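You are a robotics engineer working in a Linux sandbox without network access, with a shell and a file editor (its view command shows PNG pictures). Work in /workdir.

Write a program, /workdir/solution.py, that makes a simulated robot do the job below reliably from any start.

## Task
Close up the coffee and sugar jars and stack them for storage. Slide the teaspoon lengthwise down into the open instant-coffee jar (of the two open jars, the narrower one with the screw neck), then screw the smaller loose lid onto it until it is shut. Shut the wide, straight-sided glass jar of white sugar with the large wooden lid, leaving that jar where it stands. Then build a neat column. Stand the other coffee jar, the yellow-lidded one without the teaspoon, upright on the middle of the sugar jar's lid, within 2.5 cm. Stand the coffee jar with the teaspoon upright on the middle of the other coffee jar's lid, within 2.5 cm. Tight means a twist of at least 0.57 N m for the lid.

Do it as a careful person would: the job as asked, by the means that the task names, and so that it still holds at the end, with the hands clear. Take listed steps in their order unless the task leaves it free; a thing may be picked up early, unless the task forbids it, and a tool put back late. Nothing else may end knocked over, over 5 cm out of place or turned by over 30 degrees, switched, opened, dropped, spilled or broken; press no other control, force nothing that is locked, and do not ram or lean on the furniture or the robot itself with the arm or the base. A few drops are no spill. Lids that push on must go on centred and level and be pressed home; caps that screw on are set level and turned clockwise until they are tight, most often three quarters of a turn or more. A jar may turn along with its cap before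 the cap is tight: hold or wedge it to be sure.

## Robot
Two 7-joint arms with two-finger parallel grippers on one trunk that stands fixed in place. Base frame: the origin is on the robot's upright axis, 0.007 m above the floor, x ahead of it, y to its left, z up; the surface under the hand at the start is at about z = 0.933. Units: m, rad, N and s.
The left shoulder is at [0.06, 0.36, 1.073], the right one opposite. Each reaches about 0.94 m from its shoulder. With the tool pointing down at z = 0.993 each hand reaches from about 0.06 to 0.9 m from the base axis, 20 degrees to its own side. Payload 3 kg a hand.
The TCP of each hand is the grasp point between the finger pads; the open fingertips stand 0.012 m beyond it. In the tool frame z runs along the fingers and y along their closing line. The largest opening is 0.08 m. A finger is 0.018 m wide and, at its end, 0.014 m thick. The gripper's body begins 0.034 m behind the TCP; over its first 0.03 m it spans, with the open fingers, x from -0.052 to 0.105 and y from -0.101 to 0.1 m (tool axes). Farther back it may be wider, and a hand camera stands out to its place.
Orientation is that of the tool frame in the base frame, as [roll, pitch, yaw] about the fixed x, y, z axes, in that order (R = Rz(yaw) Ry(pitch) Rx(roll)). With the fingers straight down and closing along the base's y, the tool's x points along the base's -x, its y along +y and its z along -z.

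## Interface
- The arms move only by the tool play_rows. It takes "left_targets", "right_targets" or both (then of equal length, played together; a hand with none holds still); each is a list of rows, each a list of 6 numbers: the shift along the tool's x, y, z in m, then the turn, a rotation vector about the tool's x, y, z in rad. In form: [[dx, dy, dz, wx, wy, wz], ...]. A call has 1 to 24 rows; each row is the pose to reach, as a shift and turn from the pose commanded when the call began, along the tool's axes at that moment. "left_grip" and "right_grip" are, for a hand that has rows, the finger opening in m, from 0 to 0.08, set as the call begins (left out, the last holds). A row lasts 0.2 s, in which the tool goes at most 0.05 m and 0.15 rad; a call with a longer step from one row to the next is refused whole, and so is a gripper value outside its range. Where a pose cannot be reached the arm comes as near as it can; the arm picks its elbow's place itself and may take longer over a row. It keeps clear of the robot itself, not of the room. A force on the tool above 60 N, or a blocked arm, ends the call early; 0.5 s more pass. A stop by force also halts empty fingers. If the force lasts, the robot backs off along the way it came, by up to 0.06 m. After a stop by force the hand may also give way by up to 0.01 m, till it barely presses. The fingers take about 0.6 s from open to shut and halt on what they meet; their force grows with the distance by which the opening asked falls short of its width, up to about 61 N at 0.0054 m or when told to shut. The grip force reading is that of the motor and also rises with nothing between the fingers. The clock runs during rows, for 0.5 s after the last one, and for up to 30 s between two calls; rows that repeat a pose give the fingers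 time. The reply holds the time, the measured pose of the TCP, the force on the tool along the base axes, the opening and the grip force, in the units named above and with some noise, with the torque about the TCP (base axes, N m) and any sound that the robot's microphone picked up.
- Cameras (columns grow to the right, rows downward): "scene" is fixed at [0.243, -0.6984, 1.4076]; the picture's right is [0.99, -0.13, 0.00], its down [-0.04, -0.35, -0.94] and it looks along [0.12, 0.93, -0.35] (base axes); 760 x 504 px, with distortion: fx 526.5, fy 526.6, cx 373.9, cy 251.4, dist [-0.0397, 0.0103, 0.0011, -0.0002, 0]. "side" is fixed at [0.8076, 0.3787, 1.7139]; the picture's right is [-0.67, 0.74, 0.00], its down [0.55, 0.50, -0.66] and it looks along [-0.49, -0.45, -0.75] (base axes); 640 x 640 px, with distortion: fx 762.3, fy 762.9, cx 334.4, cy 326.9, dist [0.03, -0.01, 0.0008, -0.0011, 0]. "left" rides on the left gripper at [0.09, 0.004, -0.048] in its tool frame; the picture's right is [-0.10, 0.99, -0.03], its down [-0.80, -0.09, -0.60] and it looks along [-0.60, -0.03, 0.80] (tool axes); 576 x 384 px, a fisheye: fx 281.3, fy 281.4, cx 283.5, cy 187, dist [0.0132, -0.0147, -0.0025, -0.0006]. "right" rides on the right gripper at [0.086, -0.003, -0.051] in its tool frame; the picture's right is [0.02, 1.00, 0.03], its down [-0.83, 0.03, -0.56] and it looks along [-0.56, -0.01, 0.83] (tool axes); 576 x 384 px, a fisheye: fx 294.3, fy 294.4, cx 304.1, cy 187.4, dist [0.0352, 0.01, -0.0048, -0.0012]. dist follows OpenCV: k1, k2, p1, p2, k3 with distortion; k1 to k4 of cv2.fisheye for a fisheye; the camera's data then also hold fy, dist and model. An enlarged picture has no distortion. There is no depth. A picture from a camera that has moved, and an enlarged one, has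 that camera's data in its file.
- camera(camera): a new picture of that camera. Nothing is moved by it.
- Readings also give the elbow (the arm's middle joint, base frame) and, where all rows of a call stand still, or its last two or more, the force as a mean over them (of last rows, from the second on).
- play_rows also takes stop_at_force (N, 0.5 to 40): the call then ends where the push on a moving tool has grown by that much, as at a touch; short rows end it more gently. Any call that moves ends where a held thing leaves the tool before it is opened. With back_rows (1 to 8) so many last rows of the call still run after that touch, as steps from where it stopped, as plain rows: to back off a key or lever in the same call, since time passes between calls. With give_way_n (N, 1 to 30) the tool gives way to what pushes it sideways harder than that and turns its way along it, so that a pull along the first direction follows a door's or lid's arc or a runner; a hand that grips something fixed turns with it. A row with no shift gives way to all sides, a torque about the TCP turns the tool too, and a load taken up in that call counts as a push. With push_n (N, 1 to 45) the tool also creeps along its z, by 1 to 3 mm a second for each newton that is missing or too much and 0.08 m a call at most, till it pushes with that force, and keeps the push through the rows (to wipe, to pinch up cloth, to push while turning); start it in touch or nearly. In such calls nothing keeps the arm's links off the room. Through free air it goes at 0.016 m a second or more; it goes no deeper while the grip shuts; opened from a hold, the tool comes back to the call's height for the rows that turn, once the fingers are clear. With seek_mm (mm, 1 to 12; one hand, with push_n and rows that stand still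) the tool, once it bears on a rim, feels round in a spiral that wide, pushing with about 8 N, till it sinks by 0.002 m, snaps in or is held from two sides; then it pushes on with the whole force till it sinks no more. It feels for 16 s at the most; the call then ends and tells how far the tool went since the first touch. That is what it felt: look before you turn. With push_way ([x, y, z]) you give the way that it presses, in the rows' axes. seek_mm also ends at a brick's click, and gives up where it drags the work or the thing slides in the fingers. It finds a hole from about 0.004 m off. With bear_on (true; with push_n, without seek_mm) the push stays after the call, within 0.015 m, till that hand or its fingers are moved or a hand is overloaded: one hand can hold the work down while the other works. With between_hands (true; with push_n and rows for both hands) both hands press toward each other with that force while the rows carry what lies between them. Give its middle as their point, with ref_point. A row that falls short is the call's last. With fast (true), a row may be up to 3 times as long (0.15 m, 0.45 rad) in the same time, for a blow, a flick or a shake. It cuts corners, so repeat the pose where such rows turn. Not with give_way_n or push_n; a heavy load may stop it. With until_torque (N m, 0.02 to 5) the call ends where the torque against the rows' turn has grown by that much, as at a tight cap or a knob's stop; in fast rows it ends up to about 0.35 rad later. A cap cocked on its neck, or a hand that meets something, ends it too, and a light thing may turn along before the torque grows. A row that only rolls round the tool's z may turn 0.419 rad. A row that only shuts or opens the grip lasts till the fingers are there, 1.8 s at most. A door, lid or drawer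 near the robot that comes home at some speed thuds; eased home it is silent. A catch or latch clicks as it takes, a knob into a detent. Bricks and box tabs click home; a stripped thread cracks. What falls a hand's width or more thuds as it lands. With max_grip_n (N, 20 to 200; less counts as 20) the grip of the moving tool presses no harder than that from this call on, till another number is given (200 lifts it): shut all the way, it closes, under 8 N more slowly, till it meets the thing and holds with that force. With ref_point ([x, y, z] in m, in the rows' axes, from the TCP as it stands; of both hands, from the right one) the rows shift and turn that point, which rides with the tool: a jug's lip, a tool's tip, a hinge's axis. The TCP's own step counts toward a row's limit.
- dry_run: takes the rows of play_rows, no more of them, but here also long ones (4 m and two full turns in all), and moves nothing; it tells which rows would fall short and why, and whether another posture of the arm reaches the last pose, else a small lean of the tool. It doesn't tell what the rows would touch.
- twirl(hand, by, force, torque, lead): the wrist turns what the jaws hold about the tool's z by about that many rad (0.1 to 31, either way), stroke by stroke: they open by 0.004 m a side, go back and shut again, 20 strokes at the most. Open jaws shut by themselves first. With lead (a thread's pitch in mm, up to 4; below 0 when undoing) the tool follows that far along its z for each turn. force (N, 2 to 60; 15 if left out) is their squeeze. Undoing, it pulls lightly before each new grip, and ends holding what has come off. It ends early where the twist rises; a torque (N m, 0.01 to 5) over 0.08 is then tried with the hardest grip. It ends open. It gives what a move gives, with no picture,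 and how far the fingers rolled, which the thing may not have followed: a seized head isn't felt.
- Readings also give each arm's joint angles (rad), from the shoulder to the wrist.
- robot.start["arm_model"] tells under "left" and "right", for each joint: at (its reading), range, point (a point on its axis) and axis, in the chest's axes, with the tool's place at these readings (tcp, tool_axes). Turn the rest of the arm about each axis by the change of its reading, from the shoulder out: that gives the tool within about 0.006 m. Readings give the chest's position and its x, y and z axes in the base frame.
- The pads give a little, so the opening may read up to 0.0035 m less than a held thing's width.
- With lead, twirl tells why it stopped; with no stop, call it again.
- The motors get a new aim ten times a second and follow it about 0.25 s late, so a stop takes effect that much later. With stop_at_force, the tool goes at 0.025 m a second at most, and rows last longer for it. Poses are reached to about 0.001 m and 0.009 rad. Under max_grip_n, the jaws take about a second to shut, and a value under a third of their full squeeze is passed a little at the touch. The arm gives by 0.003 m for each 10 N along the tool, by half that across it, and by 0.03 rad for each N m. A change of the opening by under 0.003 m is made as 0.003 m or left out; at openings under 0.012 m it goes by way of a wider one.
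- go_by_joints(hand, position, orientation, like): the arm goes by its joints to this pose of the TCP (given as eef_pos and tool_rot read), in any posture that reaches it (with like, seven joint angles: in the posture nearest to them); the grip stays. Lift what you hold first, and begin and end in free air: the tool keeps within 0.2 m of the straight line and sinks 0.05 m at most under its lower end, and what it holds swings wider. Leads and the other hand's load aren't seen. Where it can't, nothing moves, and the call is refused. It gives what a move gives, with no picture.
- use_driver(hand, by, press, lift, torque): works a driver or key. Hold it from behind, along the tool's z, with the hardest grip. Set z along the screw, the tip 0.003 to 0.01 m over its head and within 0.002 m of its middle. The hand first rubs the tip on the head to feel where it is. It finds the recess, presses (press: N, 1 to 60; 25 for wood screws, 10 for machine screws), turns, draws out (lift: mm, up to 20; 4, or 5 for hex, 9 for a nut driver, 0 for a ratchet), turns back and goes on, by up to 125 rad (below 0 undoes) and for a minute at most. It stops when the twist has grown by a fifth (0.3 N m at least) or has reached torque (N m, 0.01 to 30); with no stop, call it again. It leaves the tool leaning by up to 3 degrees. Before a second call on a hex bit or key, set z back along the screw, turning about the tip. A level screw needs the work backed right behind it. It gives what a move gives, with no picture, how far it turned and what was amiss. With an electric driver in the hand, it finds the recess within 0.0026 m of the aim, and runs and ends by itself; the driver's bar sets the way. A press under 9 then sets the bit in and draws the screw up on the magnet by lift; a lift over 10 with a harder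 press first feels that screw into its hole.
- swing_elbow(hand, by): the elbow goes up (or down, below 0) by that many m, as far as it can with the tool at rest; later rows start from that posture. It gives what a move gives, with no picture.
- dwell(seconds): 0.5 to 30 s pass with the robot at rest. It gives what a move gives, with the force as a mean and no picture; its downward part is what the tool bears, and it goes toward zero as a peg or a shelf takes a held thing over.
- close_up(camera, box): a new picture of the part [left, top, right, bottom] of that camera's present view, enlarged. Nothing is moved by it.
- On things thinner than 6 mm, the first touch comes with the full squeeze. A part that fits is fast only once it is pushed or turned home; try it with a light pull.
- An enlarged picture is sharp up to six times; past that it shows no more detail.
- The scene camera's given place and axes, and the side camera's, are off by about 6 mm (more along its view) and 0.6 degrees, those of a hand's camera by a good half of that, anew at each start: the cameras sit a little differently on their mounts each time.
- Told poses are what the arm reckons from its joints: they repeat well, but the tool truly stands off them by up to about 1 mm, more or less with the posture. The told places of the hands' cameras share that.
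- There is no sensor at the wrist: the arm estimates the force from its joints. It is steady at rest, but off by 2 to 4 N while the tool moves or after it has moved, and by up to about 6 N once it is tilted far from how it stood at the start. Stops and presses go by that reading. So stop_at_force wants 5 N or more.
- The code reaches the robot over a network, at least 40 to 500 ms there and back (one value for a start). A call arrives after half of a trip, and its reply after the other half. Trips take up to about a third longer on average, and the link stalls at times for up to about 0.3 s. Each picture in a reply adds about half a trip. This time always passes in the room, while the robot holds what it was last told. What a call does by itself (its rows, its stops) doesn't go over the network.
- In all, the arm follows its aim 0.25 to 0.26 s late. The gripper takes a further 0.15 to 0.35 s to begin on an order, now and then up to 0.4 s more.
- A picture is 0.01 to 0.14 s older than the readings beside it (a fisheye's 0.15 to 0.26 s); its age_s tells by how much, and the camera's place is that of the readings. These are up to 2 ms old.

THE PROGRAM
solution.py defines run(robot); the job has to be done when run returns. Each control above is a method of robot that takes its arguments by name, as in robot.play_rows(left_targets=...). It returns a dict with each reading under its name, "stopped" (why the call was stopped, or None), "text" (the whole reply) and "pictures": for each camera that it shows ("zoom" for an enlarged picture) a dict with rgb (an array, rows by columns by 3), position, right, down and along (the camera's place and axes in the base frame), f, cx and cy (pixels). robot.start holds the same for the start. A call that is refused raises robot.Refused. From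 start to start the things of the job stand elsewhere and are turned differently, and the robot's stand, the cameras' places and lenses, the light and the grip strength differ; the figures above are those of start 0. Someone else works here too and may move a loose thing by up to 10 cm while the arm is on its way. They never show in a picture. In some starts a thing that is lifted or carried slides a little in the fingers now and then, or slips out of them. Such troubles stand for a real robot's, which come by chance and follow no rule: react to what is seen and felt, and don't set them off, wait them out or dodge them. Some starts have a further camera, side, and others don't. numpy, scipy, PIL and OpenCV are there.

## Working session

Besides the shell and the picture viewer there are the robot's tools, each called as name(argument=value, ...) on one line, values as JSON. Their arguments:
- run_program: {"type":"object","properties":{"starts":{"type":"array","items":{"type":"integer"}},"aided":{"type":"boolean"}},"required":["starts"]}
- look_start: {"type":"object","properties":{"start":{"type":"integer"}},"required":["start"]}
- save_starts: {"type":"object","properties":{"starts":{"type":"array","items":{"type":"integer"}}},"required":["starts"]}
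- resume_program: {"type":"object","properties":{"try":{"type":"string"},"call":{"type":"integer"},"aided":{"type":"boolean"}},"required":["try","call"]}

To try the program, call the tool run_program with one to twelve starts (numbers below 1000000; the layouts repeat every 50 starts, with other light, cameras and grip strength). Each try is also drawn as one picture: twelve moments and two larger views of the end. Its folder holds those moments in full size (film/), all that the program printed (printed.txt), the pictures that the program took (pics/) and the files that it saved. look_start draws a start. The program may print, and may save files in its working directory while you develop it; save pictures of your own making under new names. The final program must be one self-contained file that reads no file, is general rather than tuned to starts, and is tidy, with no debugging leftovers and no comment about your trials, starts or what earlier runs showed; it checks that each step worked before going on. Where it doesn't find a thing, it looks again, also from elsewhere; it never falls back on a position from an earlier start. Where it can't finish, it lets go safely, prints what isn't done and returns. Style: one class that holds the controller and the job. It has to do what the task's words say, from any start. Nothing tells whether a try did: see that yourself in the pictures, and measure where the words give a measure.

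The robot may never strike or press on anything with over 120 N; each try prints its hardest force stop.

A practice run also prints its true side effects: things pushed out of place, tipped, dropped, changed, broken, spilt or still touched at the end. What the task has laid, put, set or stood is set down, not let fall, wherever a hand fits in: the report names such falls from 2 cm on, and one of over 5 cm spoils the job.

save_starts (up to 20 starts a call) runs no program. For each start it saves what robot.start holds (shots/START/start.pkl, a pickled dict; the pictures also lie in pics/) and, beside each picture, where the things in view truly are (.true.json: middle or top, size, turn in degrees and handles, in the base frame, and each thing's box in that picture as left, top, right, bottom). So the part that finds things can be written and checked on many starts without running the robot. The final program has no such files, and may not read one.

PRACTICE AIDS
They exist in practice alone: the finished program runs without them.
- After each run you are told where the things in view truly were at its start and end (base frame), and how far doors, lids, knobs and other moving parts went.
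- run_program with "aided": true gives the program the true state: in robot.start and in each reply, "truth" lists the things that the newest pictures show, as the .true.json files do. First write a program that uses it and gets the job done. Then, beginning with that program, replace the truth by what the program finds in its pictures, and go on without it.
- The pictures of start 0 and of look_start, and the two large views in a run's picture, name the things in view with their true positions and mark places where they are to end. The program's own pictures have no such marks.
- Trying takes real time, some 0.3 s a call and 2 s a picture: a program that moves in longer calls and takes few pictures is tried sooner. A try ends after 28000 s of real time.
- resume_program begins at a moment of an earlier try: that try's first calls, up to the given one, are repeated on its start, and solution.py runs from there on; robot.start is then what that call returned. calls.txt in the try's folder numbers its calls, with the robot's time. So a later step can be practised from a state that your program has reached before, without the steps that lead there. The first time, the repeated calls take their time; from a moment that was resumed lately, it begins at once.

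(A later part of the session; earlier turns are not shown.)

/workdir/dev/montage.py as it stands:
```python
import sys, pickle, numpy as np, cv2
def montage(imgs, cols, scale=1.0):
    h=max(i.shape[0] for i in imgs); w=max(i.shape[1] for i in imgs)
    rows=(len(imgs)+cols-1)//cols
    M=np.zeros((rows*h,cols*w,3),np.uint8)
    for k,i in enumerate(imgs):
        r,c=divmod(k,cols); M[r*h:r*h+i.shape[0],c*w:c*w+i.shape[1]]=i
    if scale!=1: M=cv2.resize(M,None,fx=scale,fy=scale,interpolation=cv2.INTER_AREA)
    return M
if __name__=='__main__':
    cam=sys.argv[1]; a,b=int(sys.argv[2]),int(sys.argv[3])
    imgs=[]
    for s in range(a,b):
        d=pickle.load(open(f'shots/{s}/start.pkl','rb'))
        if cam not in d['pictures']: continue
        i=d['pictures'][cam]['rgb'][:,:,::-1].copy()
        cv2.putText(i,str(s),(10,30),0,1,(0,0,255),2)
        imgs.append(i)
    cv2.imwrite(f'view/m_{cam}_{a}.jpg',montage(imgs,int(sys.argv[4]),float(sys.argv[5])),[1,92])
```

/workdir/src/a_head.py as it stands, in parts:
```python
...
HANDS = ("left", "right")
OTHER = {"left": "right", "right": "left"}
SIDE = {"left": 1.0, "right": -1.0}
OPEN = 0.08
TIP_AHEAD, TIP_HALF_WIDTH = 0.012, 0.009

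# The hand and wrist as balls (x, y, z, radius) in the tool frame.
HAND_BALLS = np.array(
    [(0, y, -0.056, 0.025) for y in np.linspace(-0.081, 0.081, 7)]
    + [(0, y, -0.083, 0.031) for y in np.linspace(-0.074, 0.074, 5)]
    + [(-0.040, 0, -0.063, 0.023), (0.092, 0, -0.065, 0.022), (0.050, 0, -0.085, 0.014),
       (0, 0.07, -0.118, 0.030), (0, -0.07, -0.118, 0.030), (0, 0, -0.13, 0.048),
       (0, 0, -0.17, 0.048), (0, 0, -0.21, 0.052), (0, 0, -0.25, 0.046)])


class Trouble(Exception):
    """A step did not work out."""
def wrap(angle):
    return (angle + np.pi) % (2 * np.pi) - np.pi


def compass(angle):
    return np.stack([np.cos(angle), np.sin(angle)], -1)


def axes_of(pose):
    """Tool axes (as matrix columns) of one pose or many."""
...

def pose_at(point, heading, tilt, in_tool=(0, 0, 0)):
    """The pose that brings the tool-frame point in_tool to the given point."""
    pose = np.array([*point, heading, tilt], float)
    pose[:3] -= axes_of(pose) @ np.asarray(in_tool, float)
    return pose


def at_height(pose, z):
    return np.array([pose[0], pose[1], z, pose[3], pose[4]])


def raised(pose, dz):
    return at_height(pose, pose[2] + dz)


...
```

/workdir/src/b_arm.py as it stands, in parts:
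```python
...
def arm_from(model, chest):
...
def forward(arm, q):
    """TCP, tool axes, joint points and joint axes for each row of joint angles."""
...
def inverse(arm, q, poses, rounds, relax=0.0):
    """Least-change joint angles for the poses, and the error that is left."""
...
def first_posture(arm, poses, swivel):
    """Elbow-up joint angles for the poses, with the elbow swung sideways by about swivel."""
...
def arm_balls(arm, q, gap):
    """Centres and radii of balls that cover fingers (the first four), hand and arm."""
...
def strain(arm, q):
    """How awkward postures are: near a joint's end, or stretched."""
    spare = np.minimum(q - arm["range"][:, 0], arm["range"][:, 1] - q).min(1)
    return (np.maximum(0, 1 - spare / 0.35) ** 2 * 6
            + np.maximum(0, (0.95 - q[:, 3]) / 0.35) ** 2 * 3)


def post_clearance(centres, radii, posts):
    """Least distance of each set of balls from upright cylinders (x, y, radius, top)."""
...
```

View /workdir/runs/007_start15/film.png

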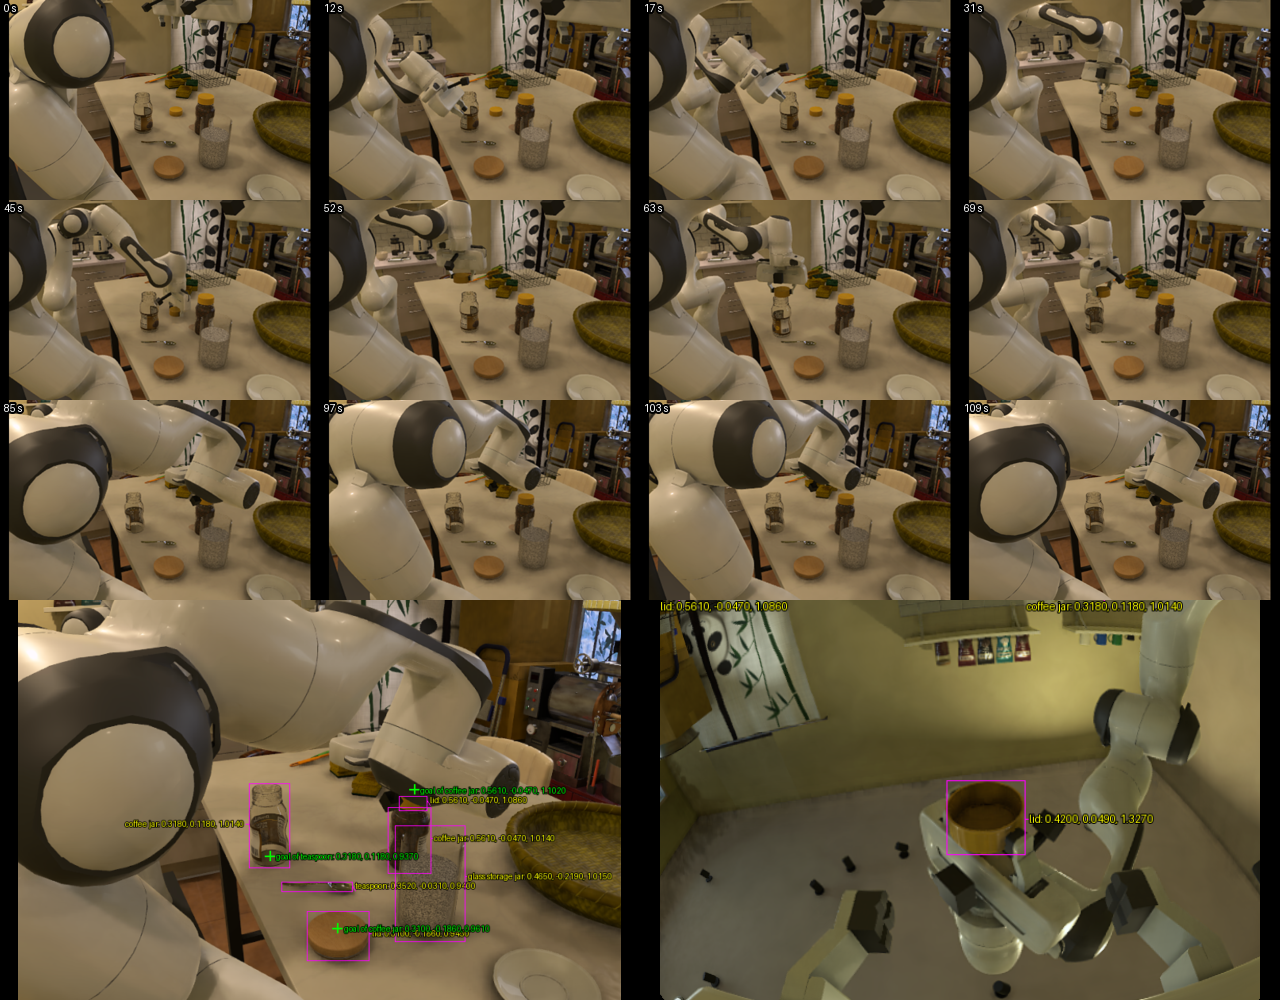

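```bash
cd /workdir && cat > dev/layouts.py <<'EOF'
import json,pickle,glob,numpy as np
def layout(s):
    th={}
    for f in glob.glob(f'/workdir/shots/{s}/pics/*.true.json'):
        for t in json.load(open(f))['things']:
            th[(t['name'],tuple(t.get('centre',t.get('top'))))]=t
    return parse(list(th.values()))
def parse(th):
    L={'clutter':[]}
    tops=[t['top'][:2] for t in th if t['name']=='coffee jar' and 'top' in t]
    for t in th:
        if 'centre' not in t or 'size' not in t: continue
        c=np.array(t['centre'])
        if t['name']=='teaspoon': L['spoon']=np.r_[c[:2],np.radians(t['yaw'])]
        elif t['name']=='coffee jar':
            L['jar' if any(np.hypot(*(c[:2]-p))<0.01 for p in tops) else 'full']=c[:2]
        elif t['name'].startswith('glass'): L['sugar']=c[:2]; L['T']=t['foot_top_z'][0]
        elif t['name']=='lid':
            if t['size'][0]>0.08: L['wood']=c[:2]
            elif c[2]<1.0: L['cap']=c[:2]
        else: L['clutter'].append(t)
    return L
EOF
cat > dev/plan1.py <<'EOF'
import sys,time; sys.path.insert(0,'/workdir/dev')
exec(open('/workdir/src/a_head.py').read()+open('/workdir/src/b_arm.py').read())
from layouts import *
d=pickle.load(open('/workdir/shots/1/start.pkl','rb'))
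arms={h:arm_from(d['arm_model'][h],np.array(d['chest position'])) for h in HANDS}
def rate(hand,paths,gap,posts,T):
    arm=arms[hand]; sw=(0,-0.7,0.7)
    q=np.vstack([first_posture(arm,paths[:,0],s)[0] for s in sw]); P=np.tile(paths,(3,1,1))
    st=np.zeros(len(q)); cl=np.ones(len(q))
    for k in range(1,P.shape[1]):
        a,ch=P[:,k-1],P[:,k]-P[:,k-1]
        n=int(max(np.linalg.norm(ch[:,:3],axis=1).max()/0.04,np.abs(ch[:,3:]).max()/0.25))+1
        for i in range(1,n+1):
            q,miss=inverse(arm,q,a+ch*i/n,2)
            c,r=arm_balls(arm,q,gap)
            st=np.maximum(st,strain(arm,q)+100*(miss>0.002))
            cl=np.minimum(cl,post_clearance(c,r,posts))
            cl=np.minimum(cl,(c[:,19:,2]-r[19:]-T).min(1))
            cl=np.minimum(cl,post_clearance(c[:,:25],r[:25],[(*arm['points'][0][:2],0.09,1.16)]))
    cost=st+10*np.maximum(0,1-cl/0.04)**2+100*(cl<0.004)
    i=cost.argmin()
    return cost[i],st[i],cl[i],i%len(paths)
rad=np.radians
for s in range(40):
    L=layout(s); T=L['T']
    posts=[(*L['jar'],0.04,T+0.125),(*L['jar'],0.031,T+0.163),(*L['full'],0.04,T+0.166),(*L['sugar'],0.05,T+0.164),(*L['wood'],0.05,T+0.025)]+([(*L['cap'],0.033,T+0.026)] if 'cap' in L else [])
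    sp=L['spoon']; out=[]
    for tilts,along,flips in (((47,),(-0.058,),(0,)),((35,),(-0.058,),(0,)),((-30,-15,0,15,30,45),(-0.055,-0.035,-0.015,0.005),(0,np.pi))):
        C=[(t,a,f) for t in tilts for a in along for f in flips]
        G=[pose_at([*(sp[:2]+a*compass(sp[2])),T],sp[2]+f,rad(t),(-0.009*np.sign(t),0,0.012)) for t,a,f in C]
        paths=np.array([[raised(g,0.3),g] for g in G])
        r=min([(*rate(h,paths,0.03,posts,T),h) for h in HANDS])
        out.append(f'{r[4][0]} st{r[1]:5.1f} cl{r[2]*1000:4.0f} {"BAD" if r[0]>50 else "   "}')
    print(s,' | '.join(out),C[r[3]][:2])
EOF
time python3 dev/plan1.py
```

```text
0 r st  0.0 cl -49 BAD | r st  0.0 cl -38 BAD | r st  0.0 cl  18     (-15, 0.005)
1 l st  0.0 cl  55     | l st  0.0 cl  65     | l st  0.0 cl  62     (-30, -0.055)
2 l st  0.0 cl  35     | l st  0.0 cl  33     | l st  0.0 cl  33     (45, -0.055)
3 r st  0.0 cl -52 BAD | l st  0.0 cl -48 BAD | r st  0.0 cl  52     (0, -0.035)
4 l st  0.0 cl -26 BAD | r st  0.0 cl   1 BAD | l st  0.0 cl  41     (15, -0.055)
5 r st  0.0 cl  38     | r st  0.0 cl  28     | r st  0.0 cl  35     (45, -0.055)
6 l st  0.0 cl -20 BAD | l st  0.0 cl  -3 BAD | l st  0.0 cl  53     (0, -0.035)
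7 r st  0.0 cl  55     | r st  0.0 cl  73     | r st  0.0 cl  79     (-30, -0.055)
8 l st106.0 cl  21 BAD | l st106.0 cl  23 BAD | l st  0.0 cl  49     (-30, 0.005)
9 l st  0.0 cl  49     | r st  0.0 cl  56     | r st  0.0 cl  52     (-30, -0.055)
10 l st  0.0 cl -48 BAD | l st  0.0 cl -48 BAD | l st  0.0 cl  45     (15, 0.005)
11 l st  0.0 cl  55     | l st  0.0 cl  66     | r st  0.0 cl  54     (-15, -0.055)
12 r st  0.0 cl  55     | r st  0.0 cl  74     | r st  0.0 cl  66     (-30, -0.055)
13 l st  0.0 cl  25     | l st  0.0 cl  19     | r st  0.0 cl  50     (-30, 0.005)
14 r st  0.0 cl -37 BAD | r st  0.0 cl -28 BAD | l st  0.0 cl  52     (30, -0.015)
15 r st  0.0 cl -29 BAD | r st  0.0 cl -31 BAD | r st  0.0 cl  30     (-15, 0.005)
16 l st  0.0 cl -30 BAD | l st  0.0 cl -14 BAD | l st  0.0 cl  45     (30, 0.005)
17 r st  0.0 cl -13 BAD | r st  0.0 cl  12     | r st  0.0 cl  40     (-30, 0.005)
18 r st  0.0 cl  27     | r st  0.0 cl  23     | r st  0.0 cl  30     (15, -0.035)
19 r st  0.0 cl -41 BAD | r st  0.0 cl -32 BAD | r st  0.0 cl  53     (-15, -0.035)
20 r st106.0 cl  24 BAD | l st  0.0 cl  11     | r st  0.0 cl  44     (15, -0.015)
21 r st  0.0 cl -20 BAD | r st  0.0 cl -11 BAD | l st  0.0 cl  40     (15, 0.005)
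22 r st  0.0 cl  55     | r st  0.0 cl  73     | r st  0.0 cl  44     (-15, -0.035)
23 l st106.0 cl  23 BAD | l st106.0 cl  23 BAD | r st  0.0 cl  40     (-30, -0.055)
24 r st  0.0 cl  55     | r st  0.0 cl  73     | r st  0.0 cl  42     (-15, -0.055)
25 l st  0.0 cl  29     | l st  0.0 cl  39     | r st  0.0 cl  43     (0, -0.055)
26 l st  0.0 cl  55     | l st  0.0 cl  73     | l st  0.0 cl  63     (-15, -0.035)
27 l st  0.0 cl -31 BAD | l st  0.0 cl -31 BAD | r st  0.0 cl  46     (45, 0.005)
28 l st  0.0 cl -21 BAD | l st  0.0 cl  -5 BAD | l st  0.0 cl  31     (15, 0.005)
29 r st  0.0 cl  -4 BAD | r st  0.0 cl -16 BAD | r st  0.0 cl   7     (30, 0.005)
30 r st106.0 cl  31 BAD | l st  0.0 cl  11     | r st  0.0 cl  40     (0, -0.015)
31 l st  0.0 cl -41 BAD | l st  0.0 cl -48 BAD | r st  0.0 cl  41     (-30, -0.015)
32 l st  0.0 cl -16 BAD | r st  0.0 cl  -2 BAD | r st  0.0 cl  41     (15, -0.055)
33 l st  0.0 cl -28 BAD | l st  0.0 cl  12     | l st  0.0 cl  41     (-30, -0.015)
34 l st106.0 cl  21 BAD | l st106.0 cl  38 BAD | r st  0.0 cl  45     (-30, -0.055)
35 l st  0.0 cl   8     | l st  0.0 cl  17     | l st  0.0 cl  51     (15, -0.035)
36 l st  0.0 cl -48 BAD | l st  0.0 cl -42 BAD | r st  0.0 cl  51     (15, 0.005)
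37 l st  0.0 cl -48 BAD | l st  0.0 cl -48 BAD | r st  0.0 cl  50     (-30, -0.015)
38 r st  0.0 cl -25 BAD | r st  0.0 cl  17     | r st  0.0 cl  45     (-30, -0.035)
39 r st  0.0 cl   7     | r st  0.0 cl  23     | l st  0.0 cl  41     (0, -0.035)
real	0m8.626s
user	0m8.355s
sys	0m0.175s
```

```bash
cd /workdir && python3 - <<'EOF'
s=open('src/a_head.py').read()
s=s.replace('''TIP_AHEAD, TIP_HALF_WIDTH = 0.012, 0.009
''','''TIP_AHEAD, TIP_HALF_WIDTH = 0.012, 0.009
TABLE_GUESS = 0.94
TRAVEL = 0.32  # height over the table at which an empty hand moves about
HOPELESS = 100.0  # cost of a move that cannot be made

# Nominal (radius, height) of the round things: the open coffee jar, its loose cap, the full
# coffee jar, the sugar jar and its wooden lid.
SIZES = {"jar": (0.04, 0.163), "cap": (0.0328, 0.026), "full": (0.04, 0.166),
         "sugar": (0.05, 0.164), "wood": (0.05, 0.025)}
''')
open('src/a_head.py','w').write(s)
s=open('src/b_arm.py').read()
s+='''
def ball_clearance(centres, radii, others, other_radii):
    """Least distance between each set of balls and another set."""
    apart = np.linalg.norm(centres[:, :, None] - others[:, None], axis=-1)
    return (apart - radii[:, None] - other_radii).min((1, 2))


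def crowding(clearance, comfortable=0.04):
    """The cost of passing something at that distance."""
    return 10 * np.maximum(0, 1 - clearance / comfortable) ** 2 + HOPELESS * (clearance < 0.004)

'''
open('src/b_arm.py','w').write(s)
EOF
cat > src/d_motion.py <<'EOF'

class Job:
    """The controller and the job."""

    def __init__(self, robot):
        self.robot = robot
        self.now = dict(robot.start)
        chest = np.array(self.now["chest position"])
        self.arms = {hand: arm_from(self.now["arm_model"][hand], chest) for hand in HANDS}
        self.fixed_cameras = np.array([picture["position"] for name, picture
                                       in self.now["pictures"].items() if name not in HANDS])
        self.aim = {hand: np.array([0, 0, 0, np.pi, 0]) for hand in HANDS}
        self.aim_axes = {}
        for hand in HANDS:
            self.take_measured_aim(hand)
        self.mount = {hand: np.zeros(6) for hand in HANDS}
        self.table = TABLE_GUESS
        self.things = {}
        self.parked = set()

    # ------------------------------------------------------------ readings and moves

    def call(self, control, **arguments):
        reply = getattr(self.robot, control)(**arguments)
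        self.now.update(reply)
        return reply

    def reading(self, hand, name):
        return np.array(self.now[f"{hand}_{name}"], float)

    def tool_axes(self, hand):
        return Rotation.from_euler("xyz", self.reading(hand, "tool_rot")).as_matrix()

    def measured(self, hand):
        axes, heading = self.tool_axes(hand), self.aim[hand][3]
        heading += wrap(np.arctan2(axes[0, 1], -axes[1, 1]) - heading)
        return np.r_[self.reading(hand, "eef_pos"), heading, np.arctan2(axes[2, 0], -axes[2, 2])]

    def take_measured_aim(self, hand):
        self.aim[hand], self.aim_axes[hand] = self.measured(hand), self.tool_axes(hand)

    def take_aim(self, hand, pose):
        self.aim[hand], self.aim_axes[hand] = np.array(pose, float), axes_of(pose)

    def move(self, goals, speed=0.15, gap=None, **options):
        """Move one hand or both on straight lines. Returns why the move was stopped, if it was."""
        lines = {hand: (self.aim[hand], np.asarray(goal) - self.aim[hand]) for hand, goal in goals.items()}
        length = max(max(np.linalg.norm(change[:3]), 0.28 * np.linalg.norm(change[3:]))
                     for _, change in lines.values())
        count = int(length / (0.2 * speed)) + 1
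        steps = np.r_[0.3, 0.7, np.ones(count - 2), 0.7, 0.3] if count > 2 else np.ones(count)
        self.parked -= set(goals)
        for shares in np.array_split(np.cumsum(steps) / steps.sum(), -(-len(steps) // 21)):
            arguments = dict(options)
            for hand, (origin, change) in lines.items():
                poses, axes = origin + shares[:, None] * change, self.aim_axes[hand]
                arguments[f"{hand}_targets"] = np.hstack([
                    (poses[:, :3] - self.aim[hand][:3]) @ axes,
                    Rotation.from_matrix(axes.T @ axes_of(poses)).as_rotvec()]).tolist()
                if gap is not None:
                    arguments[f"{hand}_grip"] = float(gap)
            reply = self.call("play_rows", **arguments)
            stopped = reply["stopped"] or ("out of reach" if "out of reach" in reply["text"] else None)
            for hand, (origin, change) in lines.items():
                if not stopped:
                    self.take_aim(hand, origin + shares[-1] * change)
                elif "row's line" in stopped:
                    way = change * [1, 1, 1, 0.01, 0.01]
                    share = (self.measured(hand) - origin) @ way / max(change @ way, 1e-12)
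                    self.take_aim(hand, origin + share * change)
                else:
                    self.take_measured_aim(hand)
            if stopped:
                return stopped
        return None

    def go(self, goals, speed=0.15, gap=None):
        """A move that is expected to arrive."""
        stopped = self.move(goals, speed, gap)
        if stopped:
            raise Trouble(f"a move ended early ({stopped})")

    def grip(self, hand, gap, force=200):
        """Set the finger opening and return the one that results."""
        self.call("play_rows", max_grip_n=force,
                  **{f"{hand}_targets": [[0.0] * 6], f"{hand}_grip": float(min(gap, OPEN))})
        return float(self.reading(hand, "finger_gap"))

    def fly(self, hand, pose, posture):
        """Go to a pose in the given posture, by hops short enough to stay on the checked way."""
        start = self.reading(hand, "joint angles")
        hops = int(np.abs((posture - start) * [1.5, 1.5, 1, 1, 1, 1, 0.5]).max() / 1.5) + 1
        way = start + np.linspace(0, 1, hops + 1)[1:, None] * (posture - start)
        points, axes = (np.array(part) for part in forward(self.arms[hand], way)[:2])
        points[-1], axes[-1] = pose[:3], axes_of(pose)
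        self.parked.discard(hand)
        for q, point, tool in zip(way, points, axes):
            try:
                stopped = self.call("go_by_joints", hand=hand, position=point.tolist(), like=q.tolist(),
                                    orientation=roll_pitch_yaw(tool))["stopped"]
            except self.robot.Refused as refusal:
                stopped = str(refusal)
            if stopped:
                self.take_measured_aim(hand)
                raise Trouble(f"the {hand} arm did not get there ({stopped})")
        self.take_aim(hand, pose)

    # ------------------------------------------------------------ planning

    def posts(self, skip=()):
        """The known things as upright cylinders (x, y, radius, top)."""
        return [(*self.things[name][:2], radius, self.things[name][2] + height)
                for name, (radius, height) in SIZES.items() if name in self.things and name not in skip]

    def posture_cost(self, hand, q, gap, skip, comfortable=0.04):
        """The cost of postures; the hand itself may come near the things in skip."""
        arm = self.arms[hand]
        centres, radii = arm_balls(arm, q, gap)
        own_base = [(*arm["points"][0][:2], 0.09, arm["points"][0][2] + 0.09)]
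        clearance = np.min([
            post_clearance(centres[:, :WRIST], radii[:WRIST], self.posts(skip) + own_base),
            post_clearance(centres[:, WRIST:], radii[WRIST:], self.posts()),
            post_clearance(centres[:, WRIST:LINKS], radii[WRIST:LINKS], own_base),
            (centres[:, WRIST:, 2] - radii[WRIST:]).min(1) - self.table,
            ball_clearance(centres, radii, self.fixed_cameras[None], 0.07)], axis=0)
        return strain(arm, q) + crowding(clearance, comfortable)

    def rate(self, hand, paths, gap, skip, from_here):
        """The cost of each path of key poses, and the postures at those poses."""
        arm, count = self.arms[hand], len(paths)
        now = self.reading(hand, "joint angles")
        if from_here:
            q, cost = np.tile(now, (count, 1)), np.zeros(count)
        else:
            q = np.vstack([first_posture(arm, paths[:, 0], swivel)[0] for swivel in (0, -0.7, 0.7)])
            paths = np.tile(paths, (3, 1, 1))
            cost = 0.1 * np.linalg.norm((q - now) * [1, 1, 1, 1, 1, 1, 0.4], axis=1)
            cost += np.max([self.posture_cost(hand, now + share * (q - now), OPEN, (), 0.07)
                            for share in np.linspace(0.2, 1, 9)], axis=0) * 0.5
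        worst, postures = np.zeros(len(q)), [q]
        for start, end in zip(paths.transpose(1, 0, 2), paths.transpose(1, 0, 2)[1:]):
            steps = int(np.abs((end - start) / [0.03, 0.03, 0.04, 0.25, 0.2]).max()) + 1
            live = cost + worst < HOPELESS
            q = q.copy()
            for share in np.linspace(0, 1, steps + 1)[1:]:
                q[live], miss = inverse(arm, q[live], (start + share * (end - start))[live], 2)
                worst[live] = np.maximum(worst[live], self.posture_cost(hand, q[live], gap, skip)
                                         + HOPELESS * (miss > 0.002))
            postures.append(q)
        cost = (cost + worst).reshape(-1, count)
        best = cost.argmin(0) * count + np.arange(count)
        return cost.min(0), np.stack(postures, 1)[best]

    def plan(self, options, purpose, gap=OPEN, skip=(), from_here=()):
        """The best of the options, each a pair of {hand: key poses} and a price of its own.

        Returns its number, its paths and the postures to begin them in. The hands in from_here
        stand at their first pose already.
        """
        costs = np.array([price for _, price in options], float)
        postures = [{} for _ in options]
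        for hand in HANDS:
            users = [i for i, (paths, _) in enumerate(options) if hand in paths]
            if users:
                paths = np.array([options[i][0][hand] for i in users], float)
                cost, q = self.rate(hand, paths, gap, skip, hand in from_here)
                costs[users] += cost
                for i, posture in zip(users, q):
                    postures[i][hand] = posture
        for i in np.flatnonzero(costs < HOPELESS):
            if len(postures[i]) == 2:
                (left, radii), (right, _) = (arm_balls(self.arms[hand], postures[i][hand], gap) for hand in HANDS)
                costs[i] += crowding(ball_clearance(left[:, FINGERS:], radii[FINGERS:],
                                                    right[:, FINGERS:], radii[FINGERS:]).min(), 0.03)
        best = int(costs.argmin())
        if costs[best] >= HOPELESS / 2:
            raise Trouble(f"no clear way to {purpose}")
        return (best, {hand: np.array(path, float) for hand, path in options[best][0].items()},
                {hand: q[0] for hand, q in postures[best].items()})

    def begin(self, options, purpose, gap=OPEN, skip=()):
        """Plan a one-handed move, clear the other arm away and go to the first pose."""
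        _, paths, postures = self.plan(options, purpose, gap, skip)
        (hand, path), = paths.items()
        self.park(OTHER[hand])
        self.fly(hand, path[0], postures[hand])
        return hand, path

    def park(self, hand):
        """Take an arm out to its own side, well away from where the column grows."""
        if hand in self.parked:
            return
        options = []
        for rank, (x, y) in enumerate(((0.36, 0.50), (0.30, 0.62), (0.42, 0.66), (0.22, 0.72))):
            pose = np.array([x, SIDE[hand] * y, self.table + 0.45, np.pi + SIDE[hand] * 0.5, 0])
            near = sum(max(0, 0.3 - np.linalg.norm(pose[:2] - place[:2])) for place in self.things.values())
            options.append(({hand: [pose, pose]}, 0.3 * rank + 30 * near))
        _, paths, postures = self.plan(options, "park an arm")
        self.fly(hand, paths[hand][0], postures[hand])
        self.parked.add(hand)

EOF
python3 - <<'EOF'
s=open('/workdir/src/a_head.py').read()
s=s.replace('''(0, 0, -0.25, 0.046)])
''','''(0, 0, -0.25, 0.046)])
FINGERS, WRIST, LINKS = 4, 21, 25  # where fingers, hand and wrist end among an arm's balls
''')
s=s.replace('''def pose_at(''','''def roll_pitch_yaw(axes):
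    """Fixed-axis angles of a frame, sound also where its x axis is upright."""
    yaw = np.arctan2(axes[1, 0], axes[0, 0])
    rest = Rotation.from_euler("z", -yaw).as_matrix() @ axes
    return [float(np.arctan2(-rest[1, 2], rest[1, 1])), float(np.arctan2(-rest[2, 0], rest[0, 0])), float(yaw)]


def pose_at(''')
open('/workdir/src/a_head.py','w').write(s)
EOF
cat > dev/p6.py <<'EOF'
import pickle
def project(pic, P):
    d=np.asarray(P,float)-np.asarray(pic['position'])
    x,y,z=d@np.asarray(pic['right']),d@np.asarray(pic['down']),d@np.asarray(pic['along'])
    r=np.hypot(x,y)+1e-12; t=np.arctan2(r,z)
    return np.stack([pic['f']*x*t/r+pic['cx'],pic['f']*y*t/r+pic['cy']],-1)
EOF
sed -n '/^def parse/,$p' dev/layouts.py >> dev/p6.py
cat >> dev/p6.py <<'EOF'
def run(robot):
    j=Job(robot); rad=np.radians
    data=[]; L=parse(robot.start['truth']); CAM=(0.09,0,-0.05)
    def shot(h,tag,P=None,r=0):
        j.call('dwell',seconds=0.5)
        if P is None:
            rep=j.call('camera',camera=h); p=rep['pictures'][h]
        else:
            p0=robot.start['pictures'][h]; R0=Rotation.from_euler('xyz',robot.start[h+'_tool_rot']).as_matrix()
            Pl=R0@j.tool_axes(h).T@(P-j.reading(h,'eef_pos'))+robot.start[h+'_eef_pos']
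            c=project(p0,Pl); rr=r*p0['f']/np.linalg.norm(Pl-p0['position'])
            rep=j.call('close_up',camera=h,box=[int(max(0,c[0]-rr)),int(max(0,c[1]-rr)),int(min(576,c[0]+rr)),int(min(384,c[1]+rr))]); p=rep['pictures']['zoom']
        L.update({k:v for k,v in parse(rep['truth']).items() if k not in('jar','full')})
        data.append(dict(hand=h,tag=tag,pic=p,truth=rep['truth'],L=dict(L),tcp=j.reading(h,'eef_pos'),R=j.tool_axes(h),q=j.reading(h,'joint angles')))
    for h in HANDS:
        s=SIDE[h]
        for x,y,z,hd,t in ((0.33,0.28,0.52,0,20),(0.55,0.12,0.50,-100,20)):
            p=pose_at([x,s*y,j.table+z],np.pi+s*rad(hd),rad(t),CAM)
            j.begin([({h:[p,p]},0)],'look'); shot(h,'survey')
    T=j.table=L['T']
    for k in SIZES:
        if k in L: j.things[k]=np.r_[L[k],T]
    def look(h,P,dist,slant,hds,tilts):
        opts=[]
        for hh in ([h] if h else HANDS):
            for hd,c in hds:
                for t in tilts:
                    eye=np.r_[P[:2]+dist*np.sin(slant)*compass(hd),P[2]+dist*np.cos(slant)]
                    p=pose_at(eye,hd,t,CAM)
                    opts.append(({hh:[at_height(p,max(p[2],T+0.28)),p]},c+(0.5 if hh in j.parked else 0)))
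        hh,path=j.begin(opts,'look')
        if path[0][2]>path[1][2]: j.go({hh:path[1]})
        return hh,path
    for h in ('right','left'):
        s=SIDE[h]
        P=np.r_[L['wood'] if h=='right' else L.get('cap',L['full']+[0,0.15]),T+0.02]
        for hd,dist,slant,t in ((60,0.36,0,15),(-60,0.38,20,20),(-170,0.36,10,10)):
            try:
                look(h,P,dist,rad(slant),[(np.pi+s*rad(hd+d),abs(d)/15) for d in range(-60,61,15)],[rad(t)]); shot(h,'calib')
            except Trouble as e: print(e)
    allh=[(np.pi+rad(d),0) for d in range(-180,180,30)]
    for k,z,views in (('cap',0.02,((0.2,25,0),)),('jar',0.16,((0.2,0,15),(0.19,28,0))),('spoon',0.005,((0.25,0,15),)),('full',0.16,((0.2,55,-25),)),('sugar',0.16,((0.22,0,15),(0.2,25,10))),('wood',0.02,((0.22,20,10),))):
        if k not in L: print('no',k); continue
        for dist,slant,t in views:
            P=np.r_[L[k][:2],T+z]
            try:
                h,path=look(None,P,dist,rad(slant),allh,[rad(t)]); shot(h,k,P,0.1 if k=='spoon' else 0.075)
                if path[0][2]>path[1][2]: j.go({h:path[0]})
            except Trouble as e: print(k,e)
    pickle.dump(data,open('data.pkl','wb'))
    print(len(data),'pictures')
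EOF
cat src/a_head.py src/b_arm.py src/d_motion.py dev/p6.py > solution.py
```

```text
(no output)
```

run_program(starts=[0,7], aided=true)

```text
start 0: the program ran to its end; ended at 100 s after 71 calls; force stops 0; side effects: none; picture: runs/008_start0/film.png
truly, at the start (base frame, m): teaspoon middle [0.359, -0.008, 0.94], turned 153.0 degrees; coffee jar top [0.372, 0.174, 0.937], turned -62.0 degrees; coffee jar middle [0.372, 0.174, 1.014], turned -62.0 degrees; glass storage jar middle [0.551, -0.052, 1.015], turned -87.0 degrees; coffee jar middle [0.546, 0.127, 1.014], turned -154.0 degrees; lid middle [0.33, -0.113, 0.945], turned -89.0 degrees; lid middle [0.546, 0.127, 1.086], turned -154.0 degrees
truly, at the end (base frame, m): teaspoon middle [0.359, -0.008, 0.94], turned 153.0 degrees; coffee jar top [0.372, 0.174, 0.937], turned -62.0 degrees; coffee jar middle [0.372, 0.174, 1.014], turned -62.0 degrees; glass storage jar middle [0.551, -0.052, 1.015], turned -87.0 degrees; coffee jar middle [0.546, 0.127, 1.014], turned -154.0 degrees; lid middle [0.33, -0.113, 0.945], turned -89.0 degrees; lid middle [0.546, 0.127, 1.086], turned -154.0 degrees; enamel mug middle [0.391, -0.51, 0.973], turned -37.0 degrees; saucer middle [0.554, -0.373, 0.943], turned -91.0 degrees
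truly, parts that move: spray bottle trigger turns from 0 (shut) to 20 (open) degrees: -0 at the start, -0 to -0 on the way, -0 at the end
18 pictures

start 7: the program ran to its end; ended at 110 s after 71 calls; force stops 0; side effects: none; picture: runs/008_start7/film.png
truly, at the start (base frame, m): teaspoon middle [0.252, 0.284, 0.943], turned 23.0 degrees; coffee jar top [0.355, 0.167, 0.94], turned -154.0 degrees; coffee jar middle [0.355, 0.167, 1.017], turned -154.0 degrees; glass storage jar middle [0.44, -0.085, 1.018], turned 67.0 degrees; coffee jar middle [0.486, 0.116, 1.017], turned 172.0 degrees; lid middle [0.281, -0.085, 0.948], turned -84.0 degrees; lid middle [0.486, 0.116, 1.089], turned 172.0 degrees; lid middle [0.478, 0.289, 0.949], turned -86.0 degrees
truly, at the end (base frame, m): teaspoon middle [0.252, 0.284, 0.943], turned 23.0 degrees; coffee jar top [0.355, 0.167, 0.94], turned -154.0 degrees; coffee jar middle [0.355, 0.167, 1.017], turned -154.0 degrees; glass storage jar middle [0.44, -0.085, 1.018], turned 67.0 degrees; coffee jar middle [0.486, 0.116, 1.017], turned 172.0 degrees; lid middle [0.281, -0.085, 0.948], turned -84.0 degrees; lid middle [0.486, 0.116, 1.089], turned 172.0 degrees; enamel mug middle [0.321, -0.428, 0.976], turned -122.0 degrees; saucer middle [0.588, -0.218, 0.946], turned -26.0 degrees
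truly, parts that move: spray bottle trigger turns from 0 (shut) to 20 (open) degrees: -0 at the start, -0 to -0 on the way, -0 at the end
18 pictures
```

```bash
cd /workdir && python3 - <<'EOF'
import sys; sys.path.insert(0,'/workdir/dev')
from montage import *
D=pickle.load(open('/workdir/runs/008_start7/data.pkl','rb'))
print([(d['tag'],d['hand']) for d in D])
cv2.imwrite('/workdir/view/a.jpg',montage([d['pic']['rgb'][:,:,::-1] for d in D[:9]],3,0.8),[1,90])
cv2.imwrite('/workdir/view/b.jpg',montage([d['pic']['rgb'][:,:,::-1] for d in D[10:]],4,0.7),[1,90])
EOF
```

```text
[('survey', 'left'), ('survey', 'left'), ('survey', 'right'), ('survey', 'right'), ('calib', 'right'), ('calib', 'right'), ('calib', 'right'), ('calib', 'left'), ('calib', 'left'), ('calib', 'left'), ('cap', 'left'), ('jar', 'left'), ('jar', 'left'), ('spoon', 'left'), ('full', 'left'), ('sugar', 'left'), ('sugar', 'left'), ('wood', 'left')]
```

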